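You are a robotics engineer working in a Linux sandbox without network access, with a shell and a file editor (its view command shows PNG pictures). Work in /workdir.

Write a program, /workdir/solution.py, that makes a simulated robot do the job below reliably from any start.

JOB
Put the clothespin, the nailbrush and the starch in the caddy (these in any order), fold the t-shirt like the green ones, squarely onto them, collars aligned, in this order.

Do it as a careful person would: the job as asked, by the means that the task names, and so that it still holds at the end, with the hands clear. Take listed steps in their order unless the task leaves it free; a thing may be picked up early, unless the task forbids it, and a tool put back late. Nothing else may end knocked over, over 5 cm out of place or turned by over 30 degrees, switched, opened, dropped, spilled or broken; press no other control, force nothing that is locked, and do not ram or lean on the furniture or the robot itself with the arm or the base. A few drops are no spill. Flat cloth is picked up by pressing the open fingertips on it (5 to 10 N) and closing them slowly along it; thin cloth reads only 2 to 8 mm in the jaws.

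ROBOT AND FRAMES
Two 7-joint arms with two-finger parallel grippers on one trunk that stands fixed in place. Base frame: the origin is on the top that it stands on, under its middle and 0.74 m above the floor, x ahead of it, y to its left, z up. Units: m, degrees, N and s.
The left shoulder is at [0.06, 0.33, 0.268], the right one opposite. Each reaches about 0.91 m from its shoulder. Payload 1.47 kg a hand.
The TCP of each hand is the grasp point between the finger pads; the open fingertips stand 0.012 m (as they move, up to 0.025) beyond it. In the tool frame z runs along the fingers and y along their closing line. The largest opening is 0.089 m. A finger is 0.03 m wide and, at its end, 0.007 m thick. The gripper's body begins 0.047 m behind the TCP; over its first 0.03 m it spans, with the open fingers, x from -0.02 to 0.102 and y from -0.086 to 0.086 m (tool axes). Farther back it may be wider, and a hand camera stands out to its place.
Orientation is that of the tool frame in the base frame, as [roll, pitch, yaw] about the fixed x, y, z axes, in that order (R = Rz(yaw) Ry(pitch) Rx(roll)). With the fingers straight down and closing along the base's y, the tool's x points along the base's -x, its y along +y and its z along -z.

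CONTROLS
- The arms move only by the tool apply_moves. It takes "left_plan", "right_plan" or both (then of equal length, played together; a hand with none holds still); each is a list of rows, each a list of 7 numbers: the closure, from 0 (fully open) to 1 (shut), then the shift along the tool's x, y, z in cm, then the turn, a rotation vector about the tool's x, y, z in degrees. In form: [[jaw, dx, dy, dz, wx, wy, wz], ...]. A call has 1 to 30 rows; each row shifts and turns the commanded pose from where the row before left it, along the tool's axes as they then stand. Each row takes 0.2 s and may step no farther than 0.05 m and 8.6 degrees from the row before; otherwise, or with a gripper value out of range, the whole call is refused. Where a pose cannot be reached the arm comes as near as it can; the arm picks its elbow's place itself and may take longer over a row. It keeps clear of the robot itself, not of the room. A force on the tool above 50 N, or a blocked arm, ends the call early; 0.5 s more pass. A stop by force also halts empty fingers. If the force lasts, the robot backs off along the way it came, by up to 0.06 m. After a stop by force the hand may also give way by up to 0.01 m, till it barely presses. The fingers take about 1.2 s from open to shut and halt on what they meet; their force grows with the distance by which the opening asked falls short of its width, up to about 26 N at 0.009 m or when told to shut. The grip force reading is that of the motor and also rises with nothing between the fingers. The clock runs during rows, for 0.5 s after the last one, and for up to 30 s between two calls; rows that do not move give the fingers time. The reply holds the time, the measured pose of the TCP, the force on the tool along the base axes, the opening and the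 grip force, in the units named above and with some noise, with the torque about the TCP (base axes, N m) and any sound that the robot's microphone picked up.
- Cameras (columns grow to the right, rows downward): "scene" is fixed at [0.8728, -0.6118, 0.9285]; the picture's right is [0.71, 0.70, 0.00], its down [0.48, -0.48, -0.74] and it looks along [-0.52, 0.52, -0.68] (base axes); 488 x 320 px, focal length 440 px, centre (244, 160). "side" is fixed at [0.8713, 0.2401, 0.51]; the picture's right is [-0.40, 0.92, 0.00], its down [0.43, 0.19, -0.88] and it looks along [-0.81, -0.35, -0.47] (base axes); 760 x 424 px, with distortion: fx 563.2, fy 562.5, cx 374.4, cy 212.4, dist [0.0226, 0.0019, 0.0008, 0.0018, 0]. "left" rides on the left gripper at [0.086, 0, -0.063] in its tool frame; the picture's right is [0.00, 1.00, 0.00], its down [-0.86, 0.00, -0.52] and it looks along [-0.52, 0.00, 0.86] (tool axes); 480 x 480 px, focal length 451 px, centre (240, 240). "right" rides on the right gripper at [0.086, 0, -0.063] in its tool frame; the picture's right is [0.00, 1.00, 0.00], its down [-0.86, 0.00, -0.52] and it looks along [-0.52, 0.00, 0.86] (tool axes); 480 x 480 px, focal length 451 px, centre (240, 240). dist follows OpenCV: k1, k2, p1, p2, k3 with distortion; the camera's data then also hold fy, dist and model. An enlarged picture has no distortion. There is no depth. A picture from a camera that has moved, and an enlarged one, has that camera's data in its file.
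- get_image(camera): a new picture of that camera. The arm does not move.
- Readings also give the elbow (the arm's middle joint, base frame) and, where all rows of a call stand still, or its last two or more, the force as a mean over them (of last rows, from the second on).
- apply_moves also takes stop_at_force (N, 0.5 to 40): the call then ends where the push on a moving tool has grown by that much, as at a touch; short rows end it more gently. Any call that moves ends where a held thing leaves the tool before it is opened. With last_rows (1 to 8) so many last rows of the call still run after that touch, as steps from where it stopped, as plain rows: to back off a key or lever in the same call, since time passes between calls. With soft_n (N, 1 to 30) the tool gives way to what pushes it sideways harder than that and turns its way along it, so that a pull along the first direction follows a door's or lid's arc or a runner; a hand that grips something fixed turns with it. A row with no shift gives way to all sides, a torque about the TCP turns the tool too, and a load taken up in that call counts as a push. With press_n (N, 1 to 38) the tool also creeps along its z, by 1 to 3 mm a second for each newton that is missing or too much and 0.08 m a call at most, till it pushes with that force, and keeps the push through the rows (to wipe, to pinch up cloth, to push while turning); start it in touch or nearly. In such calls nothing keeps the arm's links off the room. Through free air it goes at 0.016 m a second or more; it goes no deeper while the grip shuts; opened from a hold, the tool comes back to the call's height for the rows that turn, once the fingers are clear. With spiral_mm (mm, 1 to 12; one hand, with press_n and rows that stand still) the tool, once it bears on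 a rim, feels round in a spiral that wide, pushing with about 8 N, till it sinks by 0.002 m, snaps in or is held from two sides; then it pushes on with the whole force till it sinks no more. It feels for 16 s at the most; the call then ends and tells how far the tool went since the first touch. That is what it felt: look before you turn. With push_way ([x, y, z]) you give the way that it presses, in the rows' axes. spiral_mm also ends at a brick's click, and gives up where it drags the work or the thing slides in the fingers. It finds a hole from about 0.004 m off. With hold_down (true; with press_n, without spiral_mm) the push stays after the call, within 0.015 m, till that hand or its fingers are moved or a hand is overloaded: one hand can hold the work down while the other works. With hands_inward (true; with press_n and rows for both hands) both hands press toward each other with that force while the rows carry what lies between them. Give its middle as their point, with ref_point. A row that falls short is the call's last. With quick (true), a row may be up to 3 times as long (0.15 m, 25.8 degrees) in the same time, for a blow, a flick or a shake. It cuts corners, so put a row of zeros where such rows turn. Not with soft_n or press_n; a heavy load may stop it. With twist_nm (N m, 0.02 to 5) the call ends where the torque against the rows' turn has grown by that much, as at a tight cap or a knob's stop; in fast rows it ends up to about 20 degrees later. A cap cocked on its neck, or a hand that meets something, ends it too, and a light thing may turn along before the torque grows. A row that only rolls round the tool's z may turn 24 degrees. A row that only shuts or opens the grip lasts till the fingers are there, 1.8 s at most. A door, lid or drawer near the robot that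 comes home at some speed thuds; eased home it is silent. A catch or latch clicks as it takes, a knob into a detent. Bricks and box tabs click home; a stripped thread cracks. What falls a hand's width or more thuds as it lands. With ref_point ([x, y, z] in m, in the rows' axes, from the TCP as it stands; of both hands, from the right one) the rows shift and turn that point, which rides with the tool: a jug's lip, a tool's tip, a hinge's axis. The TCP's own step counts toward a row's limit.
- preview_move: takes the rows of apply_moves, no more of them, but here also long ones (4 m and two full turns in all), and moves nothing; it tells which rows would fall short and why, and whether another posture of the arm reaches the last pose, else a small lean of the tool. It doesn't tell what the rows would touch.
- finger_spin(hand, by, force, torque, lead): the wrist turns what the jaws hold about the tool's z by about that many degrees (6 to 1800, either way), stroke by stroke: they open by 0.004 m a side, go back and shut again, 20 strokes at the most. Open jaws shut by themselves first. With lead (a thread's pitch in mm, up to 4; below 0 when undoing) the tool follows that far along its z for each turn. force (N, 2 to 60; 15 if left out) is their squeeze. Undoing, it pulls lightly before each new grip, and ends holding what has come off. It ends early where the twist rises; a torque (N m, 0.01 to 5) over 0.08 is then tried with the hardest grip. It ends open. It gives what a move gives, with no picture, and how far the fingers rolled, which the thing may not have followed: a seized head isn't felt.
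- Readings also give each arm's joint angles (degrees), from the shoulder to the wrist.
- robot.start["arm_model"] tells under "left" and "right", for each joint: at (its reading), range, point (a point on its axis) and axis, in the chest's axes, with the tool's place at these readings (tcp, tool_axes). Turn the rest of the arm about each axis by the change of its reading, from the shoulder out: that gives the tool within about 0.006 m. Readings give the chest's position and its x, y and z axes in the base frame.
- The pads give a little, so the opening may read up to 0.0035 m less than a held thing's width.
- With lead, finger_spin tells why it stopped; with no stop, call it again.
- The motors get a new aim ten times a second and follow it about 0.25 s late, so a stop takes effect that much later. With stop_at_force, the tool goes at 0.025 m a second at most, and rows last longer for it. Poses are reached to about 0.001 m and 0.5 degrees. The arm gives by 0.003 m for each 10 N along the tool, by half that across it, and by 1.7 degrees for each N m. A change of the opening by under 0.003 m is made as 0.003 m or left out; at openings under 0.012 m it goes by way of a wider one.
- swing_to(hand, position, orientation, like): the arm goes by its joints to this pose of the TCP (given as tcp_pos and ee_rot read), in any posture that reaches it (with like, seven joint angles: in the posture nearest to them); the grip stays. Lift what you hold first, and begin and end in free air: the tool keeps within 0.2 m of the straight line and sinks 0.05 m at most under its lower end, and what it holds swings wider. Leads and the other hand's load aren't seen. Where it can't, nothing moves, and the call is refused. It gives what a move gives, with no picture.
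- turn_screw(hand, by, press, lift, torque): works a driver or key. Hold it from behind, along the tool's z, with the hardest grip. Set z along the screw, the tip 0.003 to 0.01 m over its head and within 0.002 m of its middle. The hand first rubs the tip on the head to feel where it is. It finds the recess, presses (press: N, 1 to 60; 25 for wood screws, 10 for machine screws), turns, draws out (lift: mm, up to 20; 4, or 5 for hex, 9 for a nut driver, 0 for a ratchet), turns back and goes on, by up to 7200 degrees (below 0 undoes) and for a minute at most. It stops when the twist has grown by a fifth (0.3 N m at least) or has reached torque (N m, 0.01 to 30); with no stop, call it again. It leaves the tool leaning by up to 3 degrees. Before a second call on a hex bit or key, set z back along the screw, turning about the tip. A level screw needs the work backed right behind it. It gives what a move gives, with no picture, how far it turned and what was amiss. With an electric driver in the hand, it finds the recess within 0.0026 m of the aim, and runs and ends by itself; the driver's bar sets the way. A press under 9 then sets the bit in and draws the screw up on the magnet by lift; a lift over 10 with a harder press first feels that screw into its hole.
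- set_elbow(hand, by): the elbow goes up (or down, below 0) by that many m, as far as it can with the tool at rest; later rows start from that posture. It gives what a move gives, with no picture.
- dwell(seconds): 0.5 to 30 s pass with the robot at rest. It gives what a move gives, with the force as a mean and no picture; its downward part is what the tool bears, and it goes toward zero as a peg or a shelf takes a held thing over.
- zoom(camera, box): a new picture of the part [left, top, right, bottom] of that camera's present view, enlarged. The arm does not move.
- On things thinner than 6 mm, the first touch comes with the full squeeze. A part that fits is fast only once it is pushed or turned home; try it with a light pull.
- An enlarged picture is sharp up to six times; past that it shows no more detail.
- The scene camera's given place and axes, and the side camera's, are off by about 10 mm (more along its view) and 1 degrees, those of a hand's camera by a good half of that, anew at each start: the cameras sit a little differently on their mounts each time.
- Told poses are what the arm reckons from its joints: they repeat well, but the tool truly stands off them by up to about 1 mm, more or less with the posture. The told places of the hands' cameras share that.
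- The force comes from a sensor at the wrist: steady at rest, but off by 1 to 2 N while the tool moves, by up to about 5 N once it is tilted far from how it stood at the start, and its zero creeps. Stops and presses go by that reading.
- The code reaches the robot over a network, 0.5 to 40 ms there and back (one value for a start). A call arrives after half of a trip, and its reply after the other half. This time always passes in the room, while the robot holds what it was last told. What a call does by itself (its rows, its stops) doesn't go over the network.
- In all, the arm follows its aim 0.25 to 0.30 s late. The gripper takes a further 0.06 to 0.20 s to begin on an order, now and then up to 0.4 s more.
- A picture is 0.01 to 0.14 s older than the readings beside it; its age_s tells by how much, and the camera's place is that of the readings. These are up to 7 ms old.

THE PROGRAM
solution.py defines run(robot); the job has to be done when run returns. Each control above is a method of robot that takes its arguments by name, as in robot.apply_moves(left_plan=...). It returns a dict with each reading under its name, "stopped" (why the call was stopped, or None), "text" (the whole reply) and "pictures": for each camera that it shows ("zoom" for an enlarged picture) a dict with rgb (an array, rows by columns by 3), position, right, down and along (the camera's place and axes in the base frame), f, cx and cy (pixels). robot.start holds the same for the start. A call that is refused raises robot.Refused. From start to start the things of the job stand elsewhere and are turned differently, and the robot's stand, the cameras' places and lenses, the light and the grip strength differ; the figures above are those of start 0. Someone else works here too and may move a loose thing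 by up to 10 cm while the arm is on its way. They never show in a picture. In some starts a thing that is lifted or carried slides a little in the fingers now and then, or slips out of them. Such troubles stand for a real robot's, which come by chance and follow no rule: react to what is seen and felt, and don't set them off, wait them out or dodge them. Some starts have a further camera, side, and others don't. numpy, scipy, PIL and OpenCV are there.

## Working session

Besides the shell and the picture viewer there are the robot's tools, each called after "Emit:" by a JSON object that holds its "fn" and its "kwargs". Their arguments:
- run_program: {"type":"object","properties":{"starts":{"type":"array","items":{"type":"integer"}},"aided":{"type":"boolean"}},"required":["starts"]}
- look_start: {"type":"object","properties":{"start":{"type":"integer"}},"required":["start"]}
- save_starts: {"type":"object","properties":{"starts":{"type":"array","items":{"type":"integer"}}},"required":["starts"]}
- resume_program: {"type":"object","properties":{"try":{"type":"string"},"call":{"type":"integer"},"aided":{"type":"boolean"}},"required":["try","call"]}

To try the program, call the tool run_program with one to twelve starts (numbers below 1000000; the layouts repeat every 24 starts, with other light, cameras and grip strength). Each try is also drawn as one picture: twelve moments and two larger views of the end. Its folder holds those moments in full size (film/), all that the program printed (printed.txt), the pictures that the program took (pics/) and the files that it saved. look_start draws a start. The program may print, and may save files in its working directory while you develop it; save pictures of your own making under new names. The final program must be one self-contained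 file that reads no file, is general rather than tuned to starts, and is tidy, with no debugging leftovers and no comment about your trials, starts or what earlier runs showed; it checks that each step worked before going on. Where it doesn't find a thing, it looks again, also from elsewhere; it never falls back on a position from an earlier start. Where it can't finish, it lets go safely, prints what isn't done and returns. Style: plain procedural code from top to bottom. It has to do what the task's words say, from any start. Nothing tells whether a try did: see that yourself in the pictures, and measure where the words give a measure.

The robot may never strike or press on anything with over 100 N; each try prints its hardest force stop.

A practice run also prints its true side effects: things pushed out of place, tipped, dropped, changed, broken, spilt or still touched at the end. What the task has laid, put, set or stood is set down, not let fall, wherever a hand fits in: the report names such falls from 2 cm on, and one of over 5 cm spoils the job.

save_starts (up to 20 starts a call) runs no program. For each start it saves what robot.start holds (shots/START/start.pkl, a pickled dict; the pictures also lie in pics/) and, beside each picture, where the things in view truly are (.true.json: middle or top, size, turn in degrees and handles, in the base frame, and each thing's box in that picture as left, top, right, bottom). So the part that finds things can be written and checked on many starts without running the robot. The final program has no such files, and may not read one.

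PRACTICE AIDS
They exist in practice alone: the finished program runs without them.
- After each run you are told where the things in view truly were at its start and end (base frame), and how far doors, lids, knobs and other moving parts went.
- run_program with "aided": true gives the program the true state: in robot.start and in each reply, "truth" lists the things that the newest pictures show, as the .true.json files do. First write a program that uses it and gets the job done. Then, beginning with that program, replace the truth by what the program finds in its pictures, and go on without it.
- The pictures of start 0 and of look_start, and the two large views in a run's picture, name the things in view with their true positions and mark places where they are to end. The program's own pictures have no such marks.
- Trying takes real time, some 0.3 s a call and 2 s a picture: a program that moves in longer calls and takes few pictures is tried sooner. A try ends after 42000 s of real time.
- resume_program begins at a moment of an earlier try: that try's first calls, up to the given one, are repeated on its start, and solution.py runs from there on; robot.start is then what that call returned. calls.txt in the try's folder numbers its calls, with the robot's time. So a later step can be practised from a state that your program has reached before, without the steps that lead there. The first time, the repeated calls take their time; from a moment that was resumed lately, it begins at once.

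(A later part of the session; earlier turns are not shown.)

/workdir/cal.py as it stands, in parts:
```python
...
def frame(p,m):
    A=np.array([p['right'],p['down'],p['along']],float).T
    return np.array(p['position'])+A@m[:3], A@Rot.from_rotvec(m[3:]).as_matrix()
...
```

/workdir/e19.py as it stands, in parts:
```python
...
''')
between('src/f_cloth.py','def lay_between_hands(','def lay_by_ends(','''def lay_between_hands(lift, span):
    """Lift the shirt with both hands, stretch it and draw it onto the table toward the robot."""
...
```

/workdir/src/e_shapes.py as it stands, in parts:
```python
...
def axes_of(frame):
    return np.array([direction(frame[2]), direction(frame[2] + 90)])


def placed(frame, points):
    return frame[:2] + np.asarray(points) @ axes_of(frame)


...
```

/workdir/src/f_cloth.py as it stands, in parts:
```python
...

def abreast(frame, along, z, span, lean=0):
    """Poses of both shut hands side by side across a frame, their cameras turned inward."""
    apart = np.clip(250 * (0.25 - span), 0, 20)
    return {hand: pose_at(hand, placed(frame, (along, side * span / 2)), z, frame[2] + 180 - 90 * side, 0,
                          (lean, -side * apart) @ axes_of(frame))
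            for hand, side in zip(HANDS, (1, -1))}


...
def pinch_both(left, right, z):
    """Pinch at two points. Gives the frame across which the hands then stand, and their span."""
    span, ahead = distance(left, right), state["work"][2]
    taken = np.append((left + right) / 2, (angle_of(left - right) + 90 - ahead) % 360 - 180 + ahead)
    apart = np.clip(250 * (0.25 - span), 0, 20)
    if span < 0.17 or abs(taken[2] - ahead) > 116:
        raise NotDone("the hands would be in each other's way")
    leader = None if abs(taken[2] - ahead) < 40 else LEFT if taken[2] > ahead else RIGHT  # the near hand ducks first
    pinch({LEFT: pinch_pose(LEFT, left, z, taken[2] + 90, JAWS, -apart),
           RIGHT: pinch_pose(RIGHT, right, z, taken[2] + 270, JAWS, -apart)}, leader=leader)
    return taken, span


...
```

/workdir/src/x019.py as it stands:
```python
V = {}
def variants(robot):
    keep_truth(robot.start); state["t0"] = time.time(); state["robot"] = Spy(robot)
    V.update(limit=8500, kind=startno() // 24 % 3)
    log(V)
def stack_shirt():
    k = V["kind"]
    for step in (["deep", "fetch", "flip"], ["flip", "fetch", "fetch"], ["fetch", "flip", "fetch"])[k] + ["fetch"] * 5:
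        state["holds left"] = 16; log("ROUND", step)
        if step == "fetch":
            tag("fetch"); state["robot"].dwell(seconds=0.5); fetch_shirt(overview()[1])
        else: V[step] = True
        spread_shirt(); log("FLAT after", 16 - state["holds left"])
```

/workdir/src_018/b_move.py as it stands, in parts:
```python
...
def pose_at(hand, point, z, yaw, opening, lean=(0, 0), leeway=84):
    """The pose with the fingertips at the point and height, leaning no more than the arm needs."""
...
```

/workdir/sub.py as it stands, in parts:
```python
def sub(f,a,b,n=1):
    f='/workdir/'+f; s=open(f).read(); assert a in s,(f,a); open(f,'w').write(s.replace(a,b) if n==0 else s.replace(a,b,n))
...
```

```bash
cd /workdir; python3 - <<'E'
from sub import *
sub('src/f_cloth.py','''    apart = np.clip(250 * (0.25 - span), 0, 20)
    return {hand: pose_at(hand, placed(frame, (along, side * span / 2)), z, frame[2] + 180 - 90 * side, 0,
                          (lean, -side * apart) @ axes_of(frame))''','''    return {hand: pose_at(hand, placed(frame, (along, side * span / 2)), z, frame[2] + 180 - 90 * side, 0,
                          (lean, -side * lean_apart(span)) @ axes_of(frame))''')
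sub('src/f_cloth.py','def abreast(','''def lean_apart(span):
    """The lean that keeps the cameras of two hands from touching when they face each other."""
    return np.clip(300 * (0.265 - span), 0, 27)


def abreast(''')
sub('src/f_cloth.py','''    apart = np.clip(250 * (0.25 - span), 0, 20)
''','')
sub('src/f_cloth.py','JAWS, -apart)','JAWS, -lean_apart(span))',0)
E
./b.sh h_run.py x019.py; python3 m19.py 2>&1 | cut -c1-200; python3 - <<'E'
import pickle
used=set(range(25))|{27,28,38,36,50,56,64,75,82,101,107,108,126,133,136,151,156,158,177,185,204,208,210,228,231,235,256,280,285,286,289,308,311,312,314,348,356,360,399,425,441,478,491,508,549,575,581,592,599,603,609,621,624,636,638,655,659,668}
lay=[0,1,3,5,7,9,11,12,14,16,20,23]
print([744+l+24*(i%3) for i,l in enumerate(lay)],[(744+l+24*(i%3))//24%3 for i,l in enumerate(lay)])
E
cp -r src src_019
```

```text
  WARN 729/28_o1 far and right arms cam wrist (np.float64(0.024), ([0.32, -0.05, 0.16], [0.13, -0.17, 0.06]))
  WARN 729/28_o1 far and right arms cam cam (np.float64(0.016), ([0.32, -0.05, 0.04], [0.13, -0.17, 0.04]))
  WARN 609/55_o6 far and right arms cam cam (np.float64(0.029), ([0.45, -0.02, 0.35], [0.25, -0.18, 0.35]))
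  WARN 740/30_o1 far and right arms cam cam (np.float64(0.023), ([0.43, -0.02, 0.18], [0.23, -0.15, 0.18]))
[744, 769, 795, 749, 775, 801, 755, 780, 806, 760, 788, 815] [1, 2, 0, 1, 2, 0, 1, 2, 0, 1, 2, 0]
```

Emit:
{"fn": "run_program", "kwargs": {"starts": [744,769,795,749,775,801,755,780,806,760,788,815], "aided": true}}

```text
start 744: the program ran to its end; ended at 659 s after 424 calls; force stops 0; side effects: none; picture: runs/019_start744/film.png
truly, at the start (base frame, m): clothespin middle [0.404, 0.022, 0.008], turned 105.0 degrees; line caddy top [0.185, -0.185, 0.004], turned 90.0 degrees; nailbrush middle [0.392, -0.254, 0.012], turned -92.0 degrees; starch middle [0.319, -0.129, 0.013], turned -165.0 degrees; yellow t-shirt middle [0.254, 0.124, 0.024], its own corners (two of the hem, then the upper outer ends) [[0.257, 0.093, 0.001], [0.272, 0.113, 0.001], [0.239, 0.176, 0.001], [0.332, 0.096, 0.007]], the middle of its top edge [0.194, 0.133, 0.01], 23% lying open; caddy middle [0.185, -0.185, 0.021], turned 90.0 degrees
truly, at the end (base frame, m): clothespin middle [0.175, -0.158, 0.014], turned 5.0 degrees; line caddy top [0.175, -0.187, 0.005], turned 92.0 degrees; nailbrush middle [0.159, -0.213, 0.017], turned 151.0 degrees; starch middle [0.184, -0.179, 0.039], turned 88.0 degrees; yellow t-shirt middle [0.301, 0.011, 0.004], its own corners (two of the hem, then the upper outer ends) [[0.089, -0.119, 0.015], [0.069, 0.15, 0.014], [0.406, 0.247, 0.009], [0.443, -0.169, 0.001]], the middle of its top edge [0.498, 0.011, 0.001], 93% lying open; folded green t-shirt middle [0.167, 0.512, 0.031], turned 95.0 degrees; folded green t-shirt middle [0.165, 0.518, 0.01], turned 92.0 degrees; caddy middle [0.175, -0.187, 0.022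], turned 92.0 degrees

start 769: the program ran to its end; ended at 776 s after 468 calls; force stops 0; side effects: line caddy was pushed out of place; picture: runs/019_start769/film.png
truly, at the start (base frame, m): clothespin middle [0.399, -0.199, 0.008], turned -176.0 degrees; line caddy top [0.185, -0.185, 0.004], turned 90.0 degrees; nailbrush middle [0.442, -0.08, 0.012], turned 102.0 degrees; starch middle [0.312, -0.312, 0.013], turned -137.0 degrees; yellow t-shirt middle [0.202, 0.162, 0.024], its own corners (two of the hem, then the upper outer ends) [[0.219, 0.136, 0.001], [0.223, 0.161, 0.001], [0.164, 0.201, 0.001], [0.283, 0.174, 0.007]], the middle of its top edge [0.145, 0.142, 0.01], 23% lying open; caddy middle [0.185, -0.185, 0.021], turned 90.0 degrees
truly, at the end (base frame, m): clothespin middle [0.209, -0.325, 0.012], turned 180.0 degrees; line caddy top [0.223, -0.362, 0.004], turned 90.0 degrees; nailbrush middle [0.201, -0.381, 0.016], turned -3.0 degrees; starch middle [0.277, -0.359, 0.017], turned -89.0 degrees; yellow t-shirt middle [0.3, -0.007, 0.003], its own corners (two of the hem, then the upper outer ends) [[0.07, 0.155, 0.01], [0.077, -0.156, 0.008], [0.399, -0.193, 0.013], [0.416, 0.229, 0.008]], the middle of its top edge [0.5, -0.009, -0.002], 99% lying open; caddy middle [0.223, -0.362, 0.021], turned 90.0 degrees
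Not done: the t-shirt does not lie neatly on the pile in its place, since dev.

start 795: the program ran to its end; ended at 851 s after 521 calls; force stops 1, the hardest at 66 N; side effects: none; picture: runs/019_start795/film.png
truly, at the start (base frame, m): clothespin middle [0.44, -0.429, 0.008], turned 93.0 degrees; line caddy top [0.185, -0.485, 0.004], turned 90.0 degrees; nailbrush middle [0.33, -0.431, 0.012], turned -137.0 degrees; starch middle [0.333, -0.558, 0.013], turned -63.0 degrees; yellow t-shirt middle [0.23, -0.16, 0.024], its own corners (two of the hem, then the upper outer ends) [[0.245, -0.187, 0.001], [0.251, -0.163, 0.001], [0.195, -0.119, 0.001], [0.313, -0.155, 0.007]], the middle of its top edge [0.172, -0.176, 0.01], 23% lying open; caddy middle [0.185, -0.485, 0.021], turned 90.0 degrees; folded green t-shirt middle [0.297, 0.272, 0.031], turned 113.0 degrees; folded green t-shirt middle [0.295, 0.28, 0.01], turned 110.0 degrees
truly, at the end (base frame, m): clothespin middle [0.164, -0.457, 0.012], turned 180.0 degrees; line caddy top [0.185, -0.485, 0.004], turned 90.0 degrees; nailbrush middle [0.157, -0.51, 0.016], turned -180.0 degrees; starch middle [0.233, -0.485, 0.017], turned -90.0 degrees; yellow t-shirt middle [0.306, -0.029, 0.004], its own corners (two of the hem, then the upper outer ends) [[0.108, -0.168, 0.015], [0.088, 0.127, 0.002], [0.442, 0.176, 0.009], [0.429, -0.179, 0.003]], the middle of its top edge [0.503, -0.039, -0.001], 91% lying open; folded green t-shirt middle [0.297, 0.272, 0.031], turned 113.0 degrees; folded green t-shirt middle [0.295, 0.28, 0.01], turned 110.0 degrees; caddy middle [0.185, -0.485, 0.021], turned 90.0 degrees

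start 749: the program ran to its end; ended at 590 s after 379 calls; force stops 0; side effects: none; picture: runs/019_start749/film.png
truly, at the start (base frame, m): clothespin middle [0.44, -0.058, 0.008], turned -59.0 degrees; line caddy top [0.235, -0.135, 0.004], turned 90.0 degrees; nailbrush middle [0.336, -0.015, 0.012], turned -26.0 degrees; starch middle [0.377, -0.245, 0.013], turned -27.0 degrees; yellow t-shirt middle [0.275, 0.15, 0.024], its own corners (two of the hem, then the upper outer ends) [[0.285, 0.121, 0.001], [0.295, 0.144, 0.001], [0.248, 0.197, 0.001], [0.357, 0.14, 0.007]], the middle of its top edge [0.214, 0.145, 0.01], 24% lying open; caddy middle [0.235, -0.135, 0.021], turned 90.0 degrees
truly, at the end (base frame, m): clothespin middle [0.202, -0.111, 0.012], turned -178.0 degrees; line caddy top [0.232, -0.135, 0.004], turned 90.0 degrees; nailbrush middle [0.206, -0.153, 0.016], turned 3.0 degrees; starch middle [0.281, -0.135, 0.017], turned -90.0 degrees; yellow t-shirt middle [0.31, 0.03, 0.006], its own corners (two of the hem, then the upper outer ends) [[0.128, -0.118, 0.022], [0.098, 0.167, 0.016], [0.445, 0.149, 0.011], [0.424, -0.113, 0.015]], the middle of its top edge [0.513, 0.021, 0.005], 81% lying open; folded green t-shirt middle [0.202, 0.559, 0.031], turned 111.0 degrees; folded green t-shirt middle [0.2, 0.565, 0.01], turned 108.0 degrees; caddy middle [0.232, -0.135, 0.021], turned 90.0 degrees

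start 775: the program ran to its end; ended at 872 s after 532 calls; force stops 0; side effects: none; picture: runs/019_start775/film.png
truly, at the start (base frame, m): clothespin middle [0.487, -0.154, 0.008], turned 93.0 degrees; line caddy top [0.235, -0.135, 0.004], turned 90.0 degrees; nailbrush middle [0.415, -0.208, 0.012], turned -69.0 degrees; starch middle [0.428, -0.038, 0.013], turned -42.0 degrees; yellow t-shirt middle [0.306, 0.255, 0.024], its own corners (two of the hem, then the upper outer ends) [[0.311, 0.225, 0.001], [0.325, 0.246, 0.001], [0.287, 0.306, 0.001], [0.386, 0.233, 0.007]], the middle of its top edge [0.246, 0.26, 0.01], 23% lying open; caddy middle [0.235, -0.135, 0.021], turned 90.0 degrees
truly, at the end (base frame, m): clothespin middle [0.209, -0.106, 0.012], turned -2.0 degrees; line caddy top [0.235, -0.135, 0.004], turned 90.0 degrees; nailbrush middle [0.202, -0.159, 0.016], turned 0.0 degrees; starch middle [0.284, -0.136, 0.017], turned -91.0 degrees; yellow t-shirt middle [0.313, 0.02, 0.006], its own corners (two of the hem, then the upper outer ends) [[0.12, -0.111, 0.016], [0.11, 0.152, 0.01], [0.444, 0.153, 0.014], [0.369, -0.202, 0.009]], the middle of its top edge [0.515, 0.004, 0.002], 83% lying open; folded green t-shirt middle [0.353, 0.503, 0.031], turned 85.0 degrees; folded green t-shirt middle [0.356, 0.517, 0.01], turned 82.0 degrees; caddy middle [0.235, -0.135, 0.021], turned 90.0 degrees

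start 801: the program ran to its end; ended at 880 s after 548 calls; force stops 0; side effects: none; picture: runs/019_start801/film.png
truly, at the start (base frame, m): clothespin middle [0.41, -0.327, 0.008], turned -116.0 degrees; line caddy top [0.235, -0.335, 0.004], turned 90.0 degrees; nailbrush middle [0.375, -0.222, 0.012], turned -82.0 degrees; starch middle [0.324, -0.458, 0.013], turned 91.0 degrees; yellow t-shirt middle [0.299, -0.031, 0.024], its own corners (two of the hem, then the upper outer ends) [[0.294, -0.061, 0.001], [0.314, -0.045, 0.001], [0.297, 0.024, 0.001], [0.367, -0.077, 0.007]], the middle of its top edge [0.243, -0.007, 0.01], 23% lying open; caddy middle [0.235, -0.335, 0.021], turned 90.0 degrees
truly, at the end (base frame, m): clothespin middle [0.214, -0.308, 0.012], turned 180.0 degrees; line caddy top [0.235, -0.335, 0.004], turned 90.0 degrees; nailbrush middle [0.211, -0.361, 0.016], turned 179.0 degrees; starch middle [0.285, -0.335, 0.017], turned 89.0 degrees; yellow t-shirt middle [0.321, -0.008, 0.005], its own corners (two of the hem, then the upper outer ends) [[0.12, -0.173, 0.009], [0.093, 0.125, 0.011], [0.43, 0.221, 0.009], [0.456, -0.144, 0.018]], the middle of its top edge [0.522, -0.004, 0.002], 91% lying open; folded green t-shirt middle [0.296, 0.349, 0.031], turned 60.0 degrees; folded green t-shirt middle [0.303, 0.351, 0.01], turned 58.0 degrees; caddy middle [0.235, -0.335, 0.021], turned 90.0 degrees

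start 755: the program ran to its end; ended at 642 s after 423 calls; force stops 0; side effects: none; picture: runs/019_start755/film.png
truly, at the start (base frame, m): clothespin middle [0.498, -0.208, 0.008], turned 140.0 degrees; line caddy top [0.337, -0.231, 0.004], turned 13.0 degrees; nailbrush middle [0.335, -0.007, 0.012], turned -102.0 degrees; starch middle [0.472, -0.049, 0.013], turned -101.0 degrees; yellow t-shirt middle [0.292, 0.266, 0.024], its own corners (two of the hem, then the upper outer ends) [[0.298, 0.236, 0.001], [0.311, 0.258, 0.001], [0.271, 0.316, 0.001], [0.372, 0.246, 0.007]], the middle of its top edge [0.232, 0.269, 0.01], 24% lying open; caddy middle [0.337, -0.231, 0.021], turned 13.0 degrees
truly, at the end (base frame, m): clothespin middle [0.307, -0.26, 0.012], turned -77.0 degrees; line caddy top [0.336, -0.232, 0.004], turned 13.0 degrees; nailbrush middle [0.367, -0.252, 0.016], turned -77.0 degrees; starch middle [0.324, -0.186, 0.017], turned 13.0 degrees; yellow t-shirt middle [0.318, 0.032, 0.004], its own corners (two of the hem, then the upper outer ends) [[0.103, -0.125, 0.016], [0.091, 0.177, 0.011], [0.453, 0.2, 0.001], [0.456, -0.141, 0.004]], the middle of its top edge [0.513, 0.039, 0.002], 92% lying open; folded green t-shirt middle [0.323, 0.623, 0.031], turned 58.0 degrees; folded green t-shirt middle [0.331, 0.625, 0.01], turned 55.0 degrees; caddy middle [0.336, -0.232, 0.021], turned 13.0 degrees

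start 780: the program ran to its end; ended at 796 s after 497 calls; force stops 0; side effects: none; picture: runs/019_start780/film.png
truly, at the start (base frame, m): clothespin middle [0.377, -0.276, 0.008], turned -8.0 degrees; line caddy top [0.235, -0.235, 0.004], turned 90.0 degrees; nailbrush middle [0.384, -0.117, 0.012], turned 10.0 degrees; starch middle [0.486, -0.223, 0.013], turned 167.0 degrees; yellow t-shirt middle [0.241, 0.055, 0.024], its own corners (two of the hem, then the upper outer ends) [[0.253, 0.026, 0.001], [0.261, 0.05, 0.001], [0.21, 0.099, 0.001], [0.324, 0.052, 0.007]], the middle of its top edge [0.181, 0.045, 0.01], 23% lying open; caddy middle [0.235, -0.235, 0.021], turned 90.0 degrees
truly, at the end (base frame, m): clothespin middle [0.209, -0.207, 0.012], turned 0.0 degrees; line caddy top [0.234, -0.234, 0.004], turned 90.0 degrees; nailbrush middle [0.205, -0.26, 0.016], turned 0.0 degrees; starch middle [0.282, -0.235, 0.017], turned 90.0 degrees; yellow t-shirt middle [0.315, -0.001, 0.004], its own corners (two of the hem, then the upper outer ends) [[0.091, -0.156, 0.013], [0.094, 0.155, 0.011], [0.441, 0.171, 0.022], [0.387, -0.151, 0.001]], the middle of its top edge [0.514, -0.007, 0.002], 94% lying open; folded green t-shirt middle [0.228, 0.548, 0.031], turned 92.0 degrees; folded green t-shirt middle [0.228, 0.556, 0.01], turned 89.0 degrees; caddy middle [0.234, -0.234, 0.021], turned 90.0 degrees

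start 806: the program ran to its end; ended at 720 s after 458 calls; force stops 0; side effects: none; picture: runs/019_start806/film.png
truly, at the start (base frame, m): clothespin middle [0.392, -0.18, 0.008], turned -85.0 degrees; line caddy top [0.235, -0.135, 0.004], turned 90.0 degrees; nailbrush middle [0.436, -0.021, 0.012], turned -72.0 degrees; starch middle [0.379, -0.289, 0.013], turned 110.0 degrees; yellow t-shirt middle [0.261, 0.244, 0.024], its own corners (two of the hem, then the upper outer ends) [[0.256, 0.214, 0.001], [0.276, 0.23, 0.001], [0.258, 0.299, 0.001], [0.329, 0.198, 0.007]], the middle of its top edge [0.205, 0.267, 0.01], 23% lying open; caddy middle [0.235, -0.135, 0.021], turned 90.0 degrees
truly, at the end (base frame, m): clothespin middle [0.212, -0.105, 0.012], turned -180.0 degrees; line caddy top [0.235, -0.132, 0.004], turned 90.0 degrees; nailbrush middle [0.208, -0.16, 0.016], turned -179.0 degrees; starch middle [0.285, -0.132, 0.017], turned 90.0 degrees; yellow t-shirt middle [0.328, 0.032, 0.005], its own corners (two of the hem, then the upper outer ends) [[0.141, -0.104, 0.014], [0.097, 0.157, 0.012], [0.417, 0.254, 0.014], [0.451, -0.152, 0.004]], the middle of its top edge [0.526, 0.03, 0.003], 84% lying open; folded green t-shirt middle [0.204, 0.585, 0.031], turned 78.0 degrees; folded green t-shirt middle [0.207, 0.596, 0.01], turned 75.0 degrees; caddy middle [0.235, -0.132, 0.021], turned 90.0 degrees

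start 760: the program ran to its end; ended at 530 s after 349 calls; force stops 0; side effects: none; picture: runs/019_start760/film.png
truly, at the start (base frame, m): clothespin middle [0.255, -0.331, 0.008], turned -47.0 degrees; line caddy top [0.185, -0.185, 0.004], turned 90.0 degrees; nailbrush middle [0.321, -0.07, 0.012], turned -39.0 degrees; starch middle [0.351, -0.18, 0.013], turned 78.0 degrees; yellow t-shirt middle [0.19, 0.16, 0.024], its own corners (two of the hem, then the upper outer ends) [[0.199, 0.131, 0.001], [0.21, 0.154, 0.001], [0.164, 0.208, 0.001], [0.272, 0.149, 0.007]], the middle of its top edge [0.13, 0.157, 0.01], 24% lying open; caddy middle [0.185, -0.185, 0.021], turned 90.0 degrees
truly, at the end (base frame, m): clothespin middle [0.16, -0.168, 0.013], turned 0.0 degrees; line caddy top [0.186, -0.187, 0.005], turned 90.0 degrees; nailbrush middle [0.173, -0.219, 0.017], turned 1.0 degrees; starch middle [0.231, -0.193, 0.018], turned 90.0 degrees; yellow t-shirt middle [0.306, 0.006, 0.005], its own corners (two of the hem, then the upper outer ends) [[0.097, -0.135, 0.008], [0.082, 0.134, 0.01], [0.43, 0.159, 0.022], [0.412, -0.197, 0.011]], the middle of its top edge [0.504, 0.014, -0.005], 89% lying open; folded green t-shirt middle [0.298, 0.602, 0.031], turned 117.0 degrees; folded green t-shirt middle [0.296, 0.614, 0.01], turned 115.0 degrees; caddy middle [0.186, -0.188, 0.022], turned 90.0 degrees

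start 788: the program ran to its end; ended at 764 s after 491 calls; force stops 0; side effects: none; picture: runs/019_start788/film.png
truly, at the start (base frame, m): clothespin middle [0.528, -0.174, 0.008], turned 64.0 degrees; line caddy top [0.285, -0.185, 0.004], turned 90.0 degrees; nailbrush middle [0.475, -0.047, 0.012], turned 86.0 degrees; starch middle [0.421, -0.247, 0.013], turned 115.0 degrees; yellow t-shirt middle [0.396, 0.157, 0.024], its own corners (two of the hem, then the upper outer ends) [[0.397, 0.126, 0.001], [0.413, 0.145, 0.001], [0.384, 0.21, 0.001], [0.471, 0.124, 0.007]], the middle of its top edge [0.337, 0.17, 0.01], 23% lying open; caddy middle [0.285, -0.185, 0.021], turned 90.0 degrees
truly, at the end (base frame, m): clothespin middle [0.263, -0.154, 0.012], turned -2.0 degrees; line caddy top [0.285, -0.185, 0.004], turned 90.0 degrees; nailbrush middle [0.257, -0.21, 0.016], turned -1.0 degrees; starch middle [0.335, -0.184, 0.017], turned 90.0 degrees; yellow t-shirt middle [0.371, 0.008, 0.004], its own corners (two of the hem, then the upper outer ends) [[0.172, -0.156, 0.021], [0.147, 0.14, 0.014], [0.476, 0.242, 0.01], [0.503, -0.189, 0.004]], the middle of its top edge [0.569, 0.011, 0.002], 90% lying open; folded green t-shirt middle [0.381, 0.601, 0.031], turned 66.0 degrees; folded green t-shirt middle [0.387, 0.603, 0.01], turned 64.0 degrees; caddy middle [0.285, -0.185, 0.021], turned 90.0 degrees

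start 815: the program ran to its end; ended at 612 s after 394 calls; force stops 0; side effects: none; picture: runs/019_start815/film.png
truly, at the start (base frame, m): clothespin middle [0.462, -0.244, 0.008], turned 84.0 degrees; line caddy top [0.235, -0.235, 0.004], turned 90.0 degrees; nailbrush middle [0.348, -0.101, 0.012], turned 86.0 degrees; starch middle [0.4, -0.344, 0.013], turned -110.0 degrees; yellow t-shirt middle [0.295, 0.146, 0.024], its own corners (two of the hem, then the upper outer ends) [[0.295, 0.115, 0.001], [0.312, 0.134, 0.001], [0.285, 0.199, 0.001], [0.369, 0.11, 0.007]], the middle of its top edge [0.237, 0.161, 0.01], 23% lying open; caddy middle [0.235, -0.235, 0.021], turned 90.0 degrees
truly, at the end (base frame, m): clothespin middle [0.212, -0.209, 0.012], turned 1.0 degrees; line caddy top [0.234, -0.235, 0.004], turned 90.0 degrees; nailbrush middle [0.208, -0.263, 0.016], turned 1.0 degrees; starch middle [0.282, -0.235, 0.017], turned -90.0 degrees; yellow t-shirt middle [0.314, 0.002, 0.004], its own corners (two of the hem, then the upper outer ends) [[0.091, -0.145, 0.012], [0.087, 0.148, 0.014], [0.422, 0.242, 0.009], [0.456, -0.183, 0.006]], the middle of its top edge [0.51, 0.001, 0.002], 96% lying open; folded green t-shirt middle [0.268, 0.507, 0.031], turned 93.0 degrees; folded green t-shirt middle [0.267, 0.514, 0.01], turned 91.0 degrees; caddy middle [0.234, -0.235, 0.021], turned 90.0 degrees
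```

```bash
cd /workdir; for d in runs/019_*; do echo -n "${d#*start} "; awk '/^ROUND/{printf "\n    %s:", $2; last=""} /^FLAT/{printf " FLAT"} /^NOTDONE/{printf " !(%s)", substr($0,9,50)} /^  \[(ends|hem|far|left|sleeves|side)/{t=$1; if(t!=last){g=t; gsub(/[\[\]0-9]/,"",g); printf " %s", g}; last=t} END{print ""}' $d/log.txt; done
```

```text
744 
    flip: ends farright hem side farright leftfar hem side hem FLAT
    fetch: !(a pinch missed the cloth) FLAT
    fetch: !(a pinch missed the cloth) FLAT
    fetch: !(a pinch missed the cloth) FLAT
    fetch: !(a pinch missed the cloth) FLAT
    fetch: !(a pinch missed the cloth) FLAT
    fetch: !(a pinch missed the cloth) FLAT
    fetch: !(a pinch missed the cloth) FLAT
749 
    flip: ends hem side hem sleeves !(a pinch missed the cloth) ends hem FLAT
    fetch: !(a pinch missed the cloth) FLAT
    fetch: !(a pinch missed the cloth) FLAT
    fetch: !(a pinch missed the cloth) FLAT
    fetch: !(a pinch missed the cloth) FLAT
    fetch: !(a pinch missed the cloth) FLAT
    fetch: !(a pinch missed the cloth) FLAT
    fetch: !(a pinch missed the cloth) FLAT
755 
    flip: ends hem hem side farright leftfar hem side hem FLAT
    fetch: !(a pinch missed the cloth) FLAT
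    fetch: !(a pinch missed the cloth) FLAT
    fetch: !(a pinch missed the cloth) FLAT
    fetch: !(a pinch missed the cloth) FLAT
    fetch: !(a pinch missed the cloth) FLAT
    fetch: !(a pinch missed the cloth) FLAT
    fetch: !(a pinch missed the cloth) FLAT
760 
    flip: ends hem side hem side hem FLAT
    fetch: !(a pinch missed the cloth) FLAT
    fetch: !(a pinch missed the cloth) FLAT
    fetch: !(a pinch missed the cloth) FLAT
    fetch: !(a pinch missed the cloth) FLAT
    fetch: !(a pinch missed the cloth) FLAT
    fetch: !(a pinch missed the cloth) FLAT
    fetch: !(a pinch missed the cloth) FLAT
769 
    fetch: ends farright leftfar hem side farright !(a pinch missed the cloth) ends farright leftfar farright hem side farright leftfar hem FLAT
    flip: side hem
775 
    fetch: ends farright leftfar farright leftfar hem side hem FLAT
    flip: side farright leftfar farright leftfar farright hem FLAT
    fetch: !(a pinch missed the cloth) FLAT
    fetch: !(a pinch missed the cloth) FLAT
    fetch: !(a pinch missed the cloth) FLAT
    fetch: !(a pinch missed the cloth) FLAT
    fetch: !(a pinch missed the cloth) FLAT
    fetch: !(a pinch missed the cloth) FLAT
780 
    fetch: ends farright leftfar hem side farright leftfar hem FLAT
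    flip: side farright !(a pinch missed the cloth) ends farright hem FLAT
    fetch: !(a pinch missed the cloth) FLAT
    fetch: !(a pinch missed the cloth) FLAT
    fetch: !(a pinch missed the cloth) FLAT
    fetch: !(a pinch missed the cloth) FLAT
    fetch: !(a pinch missed the cloth) FLAT
    fetch: !(a pinch missed the cloth) FLAT
788 
    fetch: ends !(a move ended early (stopped in row 9 (right hand):) ends hem side farright leftfar hem FLAT
    flip: side farright leftfar hem side hem FLAT
    fetch: !(a pinch missed the cloth) FLAT
    fetch: !(a pinch missed the cloth) FLAT
    fetch: !(a pinch missed the cloth) FLAT
    fetch: !(a pinch missed the cloth) FLAT
    fetch: !(a pinch missed the cloth) FLAT
    fetch: !(a pinch missed the cloth) FLAT
795 
    deep: ends !(a move ended early (stopped in row 1 (left hand): ) ends !(a move ended early (stopped in row 7 (left hand): ) ends farright !(a pinch missed the cloth) ends hem sleeves hem side side !(a pinch missed the cloth) side !(a pinch missed the cloth) ends farright hem !(a pinch missed the cloth) hem FLAT
    fetch: !(a pinch missed the cloth) FLAT
    flip: side !(a pinch missed the cloth) FLAT
    fetch: !(a pinch missed the cloth) FLAT
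    fetch: !(a pinch missed the cloth) FLAT
    fetch: !(a pinch missed the cloth) FLAT
    fetch: !(a pinch missed the cloth) FLAT
    fetch: !(a pinch missed the cloth) FLAT
801 
    deep: ends farright hem hem sleeves farright leftfar farright hem side farright leftfar hem FLAT
    fetch: !(a pinch missed the cloth) FLAT
    flip: side hem side hem FLAT
    fetch: !(a pinch missed the cloth) FLAT
    fetch: !(a pinch missed the cloth) FLAT
    fetch: !(a pinch missed the cloth) FLAT
    fetch: !(a pinch missed the cloth) FLAT
    fetch: !(a pinch missed the cloth) FLAT
806 
    deep: ends hem sleeves !(a pinch missed the cloth) ends hem FLAT
    fetch: !(a pinch missed the cloth) FLAT
    flip: side farright leftfar hem side hem !(a pinch missed the cloth) hem FLAT
    fetch: !(a pinch missed the cloth) FLAT
    fetch: !(a pinch missed the cloth) FLAT
    fetch: !(a pinch missed the cloth) FLAT
    fetch: !(a pinch missed the cloth) FLAT
    fetch: !(a pinch missed the cloth) FLAT
815 
    deep: ends farright hem FLAT
    fetch: !(a pinch missed the cloth) FLAT
    flip: side farright leftfar hem side hem FLAT
    fetch: !(a pinch missed the cloth) FLAT
    fetch: !(a pinch missed the cloth) FLAT
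    fetch: !(a pinch missed the cloth) FLAT
    fetch: !(a pinch missed the cloth) FLAT
    fetch: !(a pinch missed the cloth) FLAT
```

```bash
cd /workdir; grep -h -B3 "pinch missed" runs/019_*/log.txt | grep -v "fetch\]" | grep "rows 3 " | cut -c1-210 | head -30; echo; grep -h -B4 "pinch missed" runs/019_start744/log.txt | head -6 | cut -c1-200; echo; grep -n -B12 -A8 "stopped in row" runs/019_start795/log.txt | cut -c1-330 | head -75
```

```text
  [sleeves4] rows 3 t 289.9 real 15 l [0.38, 0.166, 0.009] [84, 0, 0] F[-0.1, 0.0, 0.0] o0.0339 g0.0 e0.12 r [0.341, -0.222, 0.01] [264, 0, 0] F[0.1, 0.6, -0.3] o0.0336 g0.1 e0.09 
  [sleeves4] rows 3 t 292.5 real 77 l [0.381, 0.166, 0.002] [84, 0, 0] F[-0.5, 0.2, 4.7] o0.0 g15.5 e0.13 r [0.343, -0.221, 0.003] [264, 0, 0] F[-1.5, -0.1, 7.1] o0.0036 g20.2 e0.09 
  [farright5] rows 3 t 353.8 real 14 l [0.497, -0.005, 0.01] [20, 0, 0] F[0.4, -0.3, 0.1] o0.034 g0.1 e0.22 r [0.116, -0.143, 0.011] [200, -3, -1] F[0.5, -1.3, 0.3] o0.034 g0.1 e-0.02 
  [farright5] rows 3 t 355.9 real 54 l [0.498, -0.005, 0.003] [20, 0, 0] F[-1.0, 1.0, 5.8] o0.0 g21.6 e0.22 r [0.116, -0.142, 0.003] [200, -3, -1] F[-0.9, -1.3, 4.4] o0.0032 g28.0 e-0.01 
  [farright1] rows 3 t 492.3 real 11 l [0.519, 0.062, 0.011] [28, 0, 0] F[0.1, 0.5, 0.5] o0.0345 g0.0 e0.22 r [0.128, -0.142, 0.01] [208, 0, 0] F[0.2, -0.2, 0.6] o0.0335 g0.1 e0.09 
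  [farright1] rows 3 t 494.9 real 48 l [0.519, 0.063, 0.002] [28, 0, 0] F[-0.9, 1.4, 5.7] o0.0029 g28.3 e0.22 r [0.128, -0.141, 0.001] [208, 0, 0] F[-0.6, -1.4, 6.0] o0.0 g22.7 e0.09 
  [farright3] rows 3 t 256.4 real 53 l [0.291, -0.07, 0.013] [30, -12, -7] F[2.0, 0.8, 0.2] o0.0336 g0.1 e0.15 r [0.102, -0.181, 0.014] [210, -14, -8] F[0.3, -0.2, 0.9] o0.0341 g0.1 e-0.05 
  [farright3] rows 3 t 262.4 real 191 l [0.289, -0.072, 0.004] [31, -12, -7] F[1.6, 2.1, 6.5] o0.0 g18.3 e0.15 r [0.101, -0.18, 0.008] [210, -14, -8] F[0.0, 0.2, 6.2] o0.006 g11.5 e-0.05 
  [side9] rows 3 t 463.6 real 16 l [0.419, 0.124, 0.011] [1, 0, 0] F[1.3, 1.2, -0.4] o0.0343 g0.0 e0.14 r [0.123, 0.118, 0.01] [182, 0, 0] F[0.0, 0.1, 0.7] o0.0336 g0.1 e0.10 
  [side9] rows 3 t 466.4 real 63 l [0.42, 0.124, 0.001] [1, 0, 0] F[0.2, 2.5, 5.2] o0.0 g16.8 e0.15 r [0.124, 0.119, 0.003] [181, 0, 0] F[0.1, -0.5, 6.1] o0.0036 g22.4 e0.10 
  [side10] rows 3 t 496.4 real 7 l [0.419, 0.131, 0.01] [2, 0, 0] F[1.2, 0.7, 0.2] o0.0343 g0.0 e0.14 r [0.121, 0.12, 0.01] [182, 0, 0] F[0.2, 0.0, 0.7] o0.0341 g0.0 e0.10 
  [side10] rows 3 t 498.7 real 41 l [0.42, 0.131, 0.002] [2, 0, 0] F[-0.2, 1.1, 6.4] o0.0 g15.9 e0.15 r [0.121, 0.121, 0.003] [182, 0, 0] F[0.2, -1.2, 6.1] o0.0036 g22.5 e0.10 
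  [hem13] rows 3 t 608.6 real 34 l [0.135, 0.115, 0.003] [81, -1, -4] F[0.7, 1.9, 6.9] o0.0029 g22.2 e-0.00 r [0.101, -0.091, 0.004] [261, 1, 7] F[0.1, -0.9, 4.3] o0.0 g18.2 e0.02 
  [side0] rows 3 t 699.5 real 8 l [0.428, 0.176, 0.01] [9, 0, 0] F[1.1, 1.3, -0.1] o0.0336 g0.0 e0.14 r [0.102, 0.124, 0.01] [189, 0, 0] F[0.0, -0.2, 0.9] o0.0336 g0.0 e-0.07 
  [side0] rows 3 t 702.3 real 34 l [0.428, 0.176, 0.003] [9, 0, 0] F[0.8, 0.6, 4.9] o0.0024 g21.5 e0.15 r [0.102, 0.125, 0.002] [189, 0, 0] F[-0.5, -1.0, 5.7] o0.0 g18.4 e-0.07 
  [sleeves2] rows 3 t 205.5 real 10 l [0.326, 0.12, 0.014] [121, 8, -14] F[-0.4, -0.4, 0.1] o0.034 g0.1 e0.06 r [0.437, -0.063, 0.014] [301, -8, 14] F[0.0, 0.2, 0.0] o0.0337 g0.0 e0.18 
  [sleeves2] rows 3 t 208.3 real 67 l [0.329, 0.117, 0.006] [121, 8, -14] F[-0.7, -1.2, 4.1] o0.0 g21.9 e0.09 r [0.436, -0.059, 0.005] [301, -8, 14] F[-0.5, -1.1, 6.2] o0.0017 g27.4 e0.18 
  [hem5] rows 3 t 516.0 real 34 l [0.388, -0.208, 0.008] [-16, -4, 1] F[-0.3, 0.3, 0.0] o0.0337 g0.0 e0.20 r [0.144, -0.139, 0.008] [164, 3, -1] F[-0.1, 0.2, 0.4] o0.0337 g0.1 e-0.01 
  [hem5] rows 3 t 518.2 real 39 l [0.388, -0.208, 0.003] [-16, -3, 1] F[-1.0, 2.1, 6.4] o0.0027 g27.8 e0.20 r [0.145, -0.138, 0.004] [164, 4, -1] F[0.4, 0.5, 5.8] o0.0 g22.6 e-0.01 

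  [fetch] rows 1 t 469.2 real 21 l [0.381, -0.049, 0.126] [240, 0, 0] F[-0.1, -0.4, 0.2] o0.05 g0.0 e0.13 
  [fetch] rows 3 t 470.3 real 3 l [0.381, -0.05, 0.016] [240, 0, 0] F[-0.3, -0.3, 0.1] o0.05 g0.0 e0.16 
  [fetch] rows 3 t 472.3 real 5 l [0.382, -0.049, 0.011] [240, 0, 0] F[-0.1, -0.5, 0.3] o0.0 g23.0 e0.17 
  [fetch] rows 4 t 474.0 real 5 l [0.381, -0.049, 0.12] [240, 0, 0] F[-0.4, -0.5, 0.3] o0.0259 g0.0 e0.13 
NOTDONE a pinch missed the cloth
--

11-  swung right [ -50.  -10.    0.  110.    0.   80. -140.] [-3.7, -4.4, -45.4, 79.6, 20.9, 125.5, -129.5] 25.7  [ 0.001 -0.    -0.     0.072  0.051  0.   ]
12-inside {'nailbrush': 0.0, 'clothespin': 0.0, 'starch': 0.0}
13-  swung right [ -42.  -10.    0.  110.    0.   80. -132.] [-17.8, -1.8, -25.8, 78.7, 25.4, 122.7, -123.3] 27.2  [ 0. -0. -0.  0. -0.  0.]
14-  [items] rows 4 t 28.6 real 43 r [0.331, -0.431, 0.161] [224, -3, 1] F[0.0, -0.4, -0.2] o0.0499 g0.0 e-0.04 
15-  [items] rows 1 t 29.4 real 3 r [0.331, -0.428, 0.059] [223, 0, 0] F[-0.2, 0.2, 0.0] o0.0499 g0.0 e0.01 
16-pick nailbrush [ 0.3304 -0.4276] 43.2 {'name': 'nailbrush', 'centre': [0.33, -0.431, 0.012], 'size': [0.078, 0.03, 0.024], 'yaw': -137.0, 'tilt': 0, 'foot_top_z': [0.0, 0.024]}
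17-  [items] rows 2 t 30.6 real 5 r [0.343, -0.418, 0.043] [223, -11, -10] F[-0.2, -0.5, 0.0] o0.0499 g0.0 e0.07 
18-  [items] rows 1 t 32.6 real 6 r [0.341, -0.418, 0.006] [223, -11, -11] F[0.0, -0.3, 0.7] o0.0499 g0.1 e0.11 
19-  [items] rows 1 t 34.0 real 5 r [0.341, -0.417, 0.008] [223, -11, -10] F[-0.4, -0.3, 0.6] o0.03 g22.3 e0.10 
20-  [items] rows 3 t 35.1 real 5 r [0.341, -0.416, 0.107] [223, -11, -10] F[0.2, -0.4, -0.1] o0.03 g21.9 e0.02 
21-  [items] rows 8 t 37.3 real 9 r [0.174, -0.511, 0.11] [180, -21, 0] F[0.0, -0.5, 0.3] o0.03 g21.7 e-0.02 
22-  [items] rows 2 t 38.2 real 4 r [0.175, -0.509, 0.062] [180, -15, 0] F[-0.2, 0.0, 0.0] o0.03 g22.0 e-0.01 
23:  [items] rows 2 t 41.2 real 12 r [0.174, -0.51, 0.011] [180, -15, 0] F[-0.6, -0.4, 0.8] o0.03 g21.8 e0.04 stopped in row 2 (right hand): the force on the tool changed by as much as was asked; the commanded pose now lies on the row's line, as far along as the tool got
24-  [items] rows 5 t 42.9 real 6 r [0.175, -0.51, 0.111] [180, -21, 0] F[-0.3, -0.3, 0.1] o0.0379 g0.1 e-0.02 
25-  [items] rows 1 t 43.7 real 2 r [0.175, -0.51, 0.14] [180, -24, 0] F[-0.5, -0.3, 0.2] o0.0379 g0.1 e-0.02 
26-  swung right [ -50.  -10.    0.  110.    0.   80. -140.] [-11.1, -3.9, -38.7, 79.4, 21.2, 125.9, -129.9] 46.3  [ 0.001 -0.     0.    -0.117 -0.207 -0.199]
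27-  [items] rows 1 t 47.7 real 11 r [0.33, -0.512, 0.46] [270, 0, 31] F[-0.1, 0.2, 0.3] o0.0888 g0.0 e0.07 
28-inside {'nailbrush': 0.93, 'clothespin': 0.0, 'starch': 0.0}
29-  swung right [ -42.  -10.    0.  110.    0.   80. -132.] [-8.2, -2.0, -35.0, 78.7, 25.1, 122.5, -123.0] 49.0  [ 0.     0.     0.     0.1   -0.054 -0.   ]
30-  [items] rows 11 t 51.8 real 12 r [0.441, -0.428, 0.16] [92, 0, 0] F[-0.7, -0.5, 0.5] o0.042 g0.0 e0.05 
31-  [items] rows 1 t 52.8 real 3 r [0.439, -0.428, 0.06] [93, 0, 0] F[0.0, -0.1, 0.3] o0.042 g0.1 e0.11 
32-pick clothespin [ 0.4411 -0.4283] -87.6 {'name': 'clothespin', 'centre': [0.44, -0.429, 0.008], 'size': [0.085, 0.022, 0.016], 'yaw': 93.0, 'tilt': 0, 'foot_top_z': [0.0, 0.016]}
33-  [items] rows 2 t 53.8 real 4 r [0.443, -0.444, 0.042] [92, -1, 15] F[-0.2, 0.1, 0.1] o0.042 g0.1 e0.14 
34-  [items] rows 1 t 55.8 real 6 r [0.441, -0.443, 0.007] [92, 0, 15] F[0.0, -0.2, 0.3] o0.042 g0.2 e0.17 
35-  [items] rows 1 t 57.1 real 5 r [0.442, -0.443, 0.008] [92, 0, 15] F[-0.2, -0.2, 0.2] o0.0187 g22.0 e0.17 
36-  [items] rows 3 t 58.4 real 5 r [0.442, -0.443, 0.107] [92, -1, 15] F[-0.3, -0.3, 0.1] o0.0187 g22.0 e0.11 
37-  [items] rows 15 t 62.1 real 12 r [0.179, -0.457, 0.111] [180, -27, 0] F[-0.2, -0.1, 0.6] o0.0187 g22.0 e-0.04 
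38-  [items] rows 2 t 63.0 real 5 r [0.178, -0.457, 0.061] [180, -15, 0] F[0.0, 0.1, 0.4] o0.0187 g22.1 e-0.07 
39:  [items] rows 2 t 66.0 real 11 r [0.179, -0.457, 0.011] [180, -15, 0] F[0.3, -0.2, 0.8] o0.0187 g21.8 e-0.02 stopped in row 2 (right hand): the force on the tool changed by as much as was asked; the commanded pose now lies on the row's line, as far along as the tool got
40-  [items] rows 5 t 68.0 real 6 r [0.179, -0.457, 0.111] [180, -27, 0] F[-0.5, -0.2, 0.4] o0.0264 g0.1 e-0.04 
41-  [items] rows 1 t 68.8 real 3 r [0.179, -0.456, 0.14] [180, -30, 0] F[-0.5, 0.1, 0.2] o0.0264 g0.2 e-0.04 
42-  swung right [ -50.  -10.    0.  110.    0.   80. -140.] [-11.0, -4.0, -38.9, 79.7, 21.4, 125.7, -130.0] 71.7  [ 0.    -0.     0.    -0.128  0.159 -0.   ]
43-  [items] rows 1 t 73.0 real 12 r [0.33, -0.513, 0.46] [270, 0, 31] F[-0.5, 0.3, 0.2] o0.0888 g0.0 e0.07 
44-inside {'nailbrush': 0.98, 'clothespin': 0.78, 'starch': 0.0}
45-  swung right [ -42.  -10.    0.  110.    0.   80. -132.] [-8.0, -1.9, -35.2, 78.5, 25.0, 122.7, -123.2] 75.2  [ 0.    -0.    -0.     0.255 -0.318 -0.101]
46-  [items] rows 5 t 77.0 real 14 r [0.333, -0.556, 0.16] [207, 0, 0] F[-0.3, -0.2, 0.6] o0.0859 g0.0 e-0.00 
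47-  [items] rows 1 t 78.0 real 4 r [0.333, -0.558, 0.059] [207, 0, 0] F[0.1, -0.4, 0.2] o0.0859 g0.1 e0.06 
48-pick starch [ 0.3338 -0.5578] 117.3 {'name': 'starch', 'centre': [0.333, -0.558, 0.013], 'size': [0.066, 0.036, 0.026], 'yaw': -63.0, 'tilt': 0, 'foot_top_z': [0.0, 0.026]}
49-  [items] rows 2 t 79.0 real 4 r [0.334, -0.558, 0.039] [207, -13, -7] F[-0.2, -0.2, 0.4] o0.0859 g0.1 e0.11 
50-  [items] rows 1 t 81.8 real 8 r [0.335, -0.557, 0.004] [207, -13, -7] F[-0.1, -0.3, 0.2] o0.0859 g0.1 e0.15 
51-  [items] rows 1 t 83.2 real 5 r [0.333, -0.558, 0.004] [207, -13, -7] F[-0.4, -0.3, 1.0] o0.0653 g8.3 e0.14 
52-  [items] rows 3 t 84.3 real 6 r [0.333, -0.557, 0.104] [207, -13, -7] F[-0.3, 0.1, -0.2] o0.0653 g8.2 e0.07 
53-  [items] rows 5 t 85.9 real 8 r [0.232, -0.485, 0.107] [180, -15, 0] F[0.0, -0.4, -0.5] o0.0653 g8.3 e-0.04 
54-  [items] rows 2 t 86.9 real 4 r [0.232, -0.485, 0.059] [180, -15, 0] F[0.0, -0.5, -0.1] o0.0653 g8.6 e-0.00 
55:  [items] rows 2 t 89.8 real 13 r [0.233, -0.485, 0.008] [180, -15, 0] F[0.3, -0.2, 0.9] o0.0653 g8.8 e0.05 stopped in row 2 (right hand): the force on the tool changed by as much as was asked; the commanded pose now lies on the row's line, as far along as the tool got
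56-  [items] rows 6 t 91.8 real 8 r [0.232, -0.485, 0.108] [180, -15, 0] F[0.0, -0.3, 0.6] o0.0727 g0.0 e-0.04 
57-  [items] rows 1 t 92.6 real 3 r [0.232, -0.485, 0.139] [180, -18, 0] F[0.1, -0.1, 0.2] o0.0727 g0.1 e-0.04 
58-  swung right [ -50.  -10.    0.  110.    0.   80. -140.] [-5.3, -4.3, -44.1, 79.5, 21.0, 125.7, -129.8] 95.4  [ 0.     0.     0.     0.245  0.048 -0.099]
59-  [items] rows 1 t 96.8 real 14 r [0.33, -0.513, 0.46] [270, 0, 31] F[0.0, -0.5, 0.3] o0.0888 g0.0 e0.07 
60-inside {'nailbrush': 0.97, 'clothespin': 0.79, 'starch': 0.97}
61-room [ 0.082 -0.018 -4.499] [-0. -0.]
62-ROUND deep
63-  swung right [-19. -10.   0. 110.   0.  80. -79.] [2.6, -22.9, -19.4, 135.2, -8.0, 67.1, -72.0] 99.7  [ 0.001  0.     0.    -0.2   -0.259  0.151]
--
69-  [ends0] rows 1 t 106.3 real 33 r [0.326, -0.226, 0.12] [329, 0, 0] F[-0.1, 0.4, 0.4] o0.0336 g0.1 e-0.01 
70-  [ends0] rows 3 t 107.5 real 8 r [0.325, -0.226, 0.01] [329, 0, 0] F[-0.3, -0.4, -0.1] o0.0336 g0.0 e0.07 
71-  [ends0] rows 3 t 113.4 real 266 r [0.327, -0.226, 0.003] [329, 0, 0] F[-0.2, -0.2, 5.9] o0.0036 g5.8 e0.08 
72-  [ends0] rows 7 t 116.3 real 86 r [0.352, 0.09, 0.538] [266, 12, 17] F[-0.1, 0.1, -0.4] o0.0036 g5.1 e0.09 
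73-  [ends0] rows 12 t 120.0 real 138 l [0.348, 0.08, 0.38] [86, -2, -31] F[1.0, 0.5, -0.2] o0.0888 g0.0 e-0.03 r [0.314, -0.165, 0.24] [266, -8, 8] F[-0.3, 0.0, -0.5] o0.0036 g5.2 e-0.02 
74-tail [ 0.34 -0.05] 0.6 [[0.36, -0.081, 0.028], [0.28, -0.019, 0.002], [0.359, -0.043, 0.001], [0.33, -0.16, 0.176]]
75-  [ends0] rows 3 t 121.2 real 44 r [0.306, -0.232, 0.174] [265, -14, 18] F[-0.5, -0.2, 0.3] o0.0031 g5.1 e-0.03 
76-  swung left [ 55. -10.   0. 110.   0.  80. -47.] [50.1, 7.1, 4.5, 119.3, -0.5, 53.6, -46.2] 122.7  [-0.    -0.001 -0.001  0.157 -0.117 -0.079]
77-  [ends0] rows 1 t 124.1 real 95 l [0.342, -0.065, 0.118] [79, 0, 0] F[0.4, 0.6, -0.3] o0.0343 g0.0 e0.12 
78-  [ends0] rows 3 t 125.2 real 46 l [0.343, -0.066, 0.009] [79, 0, 0] F[-0.4, 1.6, 2.3] o0.0343 g0.3 e0.15 
79-  [ends0] rows 3 t 131.2 real 263 l [0.342, -0.066, 0.008] [79, 0, 0] F[-0.6, 1.4, 6.2] o0.0053 g4.9 e0.15 
80-  [ends0] rows 6 t 133.0 real 60 l [0.482, 0.105, 0.377] [85, 0, 0] F[0.9, -0.2, -1.1] o0.0043 g2.5 e0.11 r [0.458, -0.202, 0.381] [266, 0, 0] F[0.0, 1.9, 0.1] o0.0031 g4.9 e0.07 
81:  [ends0] rows 1 t 133.9 real 28 l [0.485, 0.122, 0.382] [86, 0, 0] F[0.5, 0.5, -0.1] o0.0 g12.7 e0.11 r [0.458, -0.22, 0.379] [266, 0, 0] F[-0.3, -0.4, 0.0] o0.0031 g4.9 e0.06 stopped in row 1 (left hand): the held thing left the tool; the commanded pose is now the measured one
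82:NOTDONE a move ended early (stopped in row 1 (left hand): the held thing left the tool; the commanded pose is now the measured one)
83-  [ends0] rows 2 t 134.9 real 24 l [0.485, 0.122, 0.442] [86, 0, 0] F[0.8, 0.4, -0.4] o0.0259 g0.0 e0.14 
84-  swung left [-19. -10.   0. 110.   0.  80. -79.] [-1.8, -22.5, -15.6, 135.4, -6.5, 66.7, -73.8] 137.1  [-0.     0.001 -0.    -0.1   -0.223 -0.013]
85-  [ends0] rows 1 t 138.4 real 69 l [0.4, 0.45, 0.22] [120, 0, 0] F[0.5, 1.0, 0.2] o0.0888 g0.1 e-0.01 
86-  [ends0] rows 6 t 141.0 real 47 r [0.384, -0.002, 0.45] [266, 0, 0] F[-0.4, -0.2, -0.4] o0.0031 g4.8 e0.11 
87-  [ends0] rows 10 t 144.4 real 87 r [0.274, -0.132, 0.06] [266, 0, 0] F[-0.1, -0.3, 0.1] o0.0031 g4.8 e0.03 
88-  [ends0] rows 4 t 146.2 real 45 r [0.273, -0.132, 0.171] [266, -2, 0] F[-0.2, -0.1, 0.7] o0.0264 g0.0 e-0.02 
89-  swung left [-19. -10.   0. 110.   0.  80. -79.] [5.0, -23.8, -21.4, 135.8, -9.4, 66.6, -71.1] 147.1  [ 0.     0.     0.    -0.     0.087  0.05 ]
```

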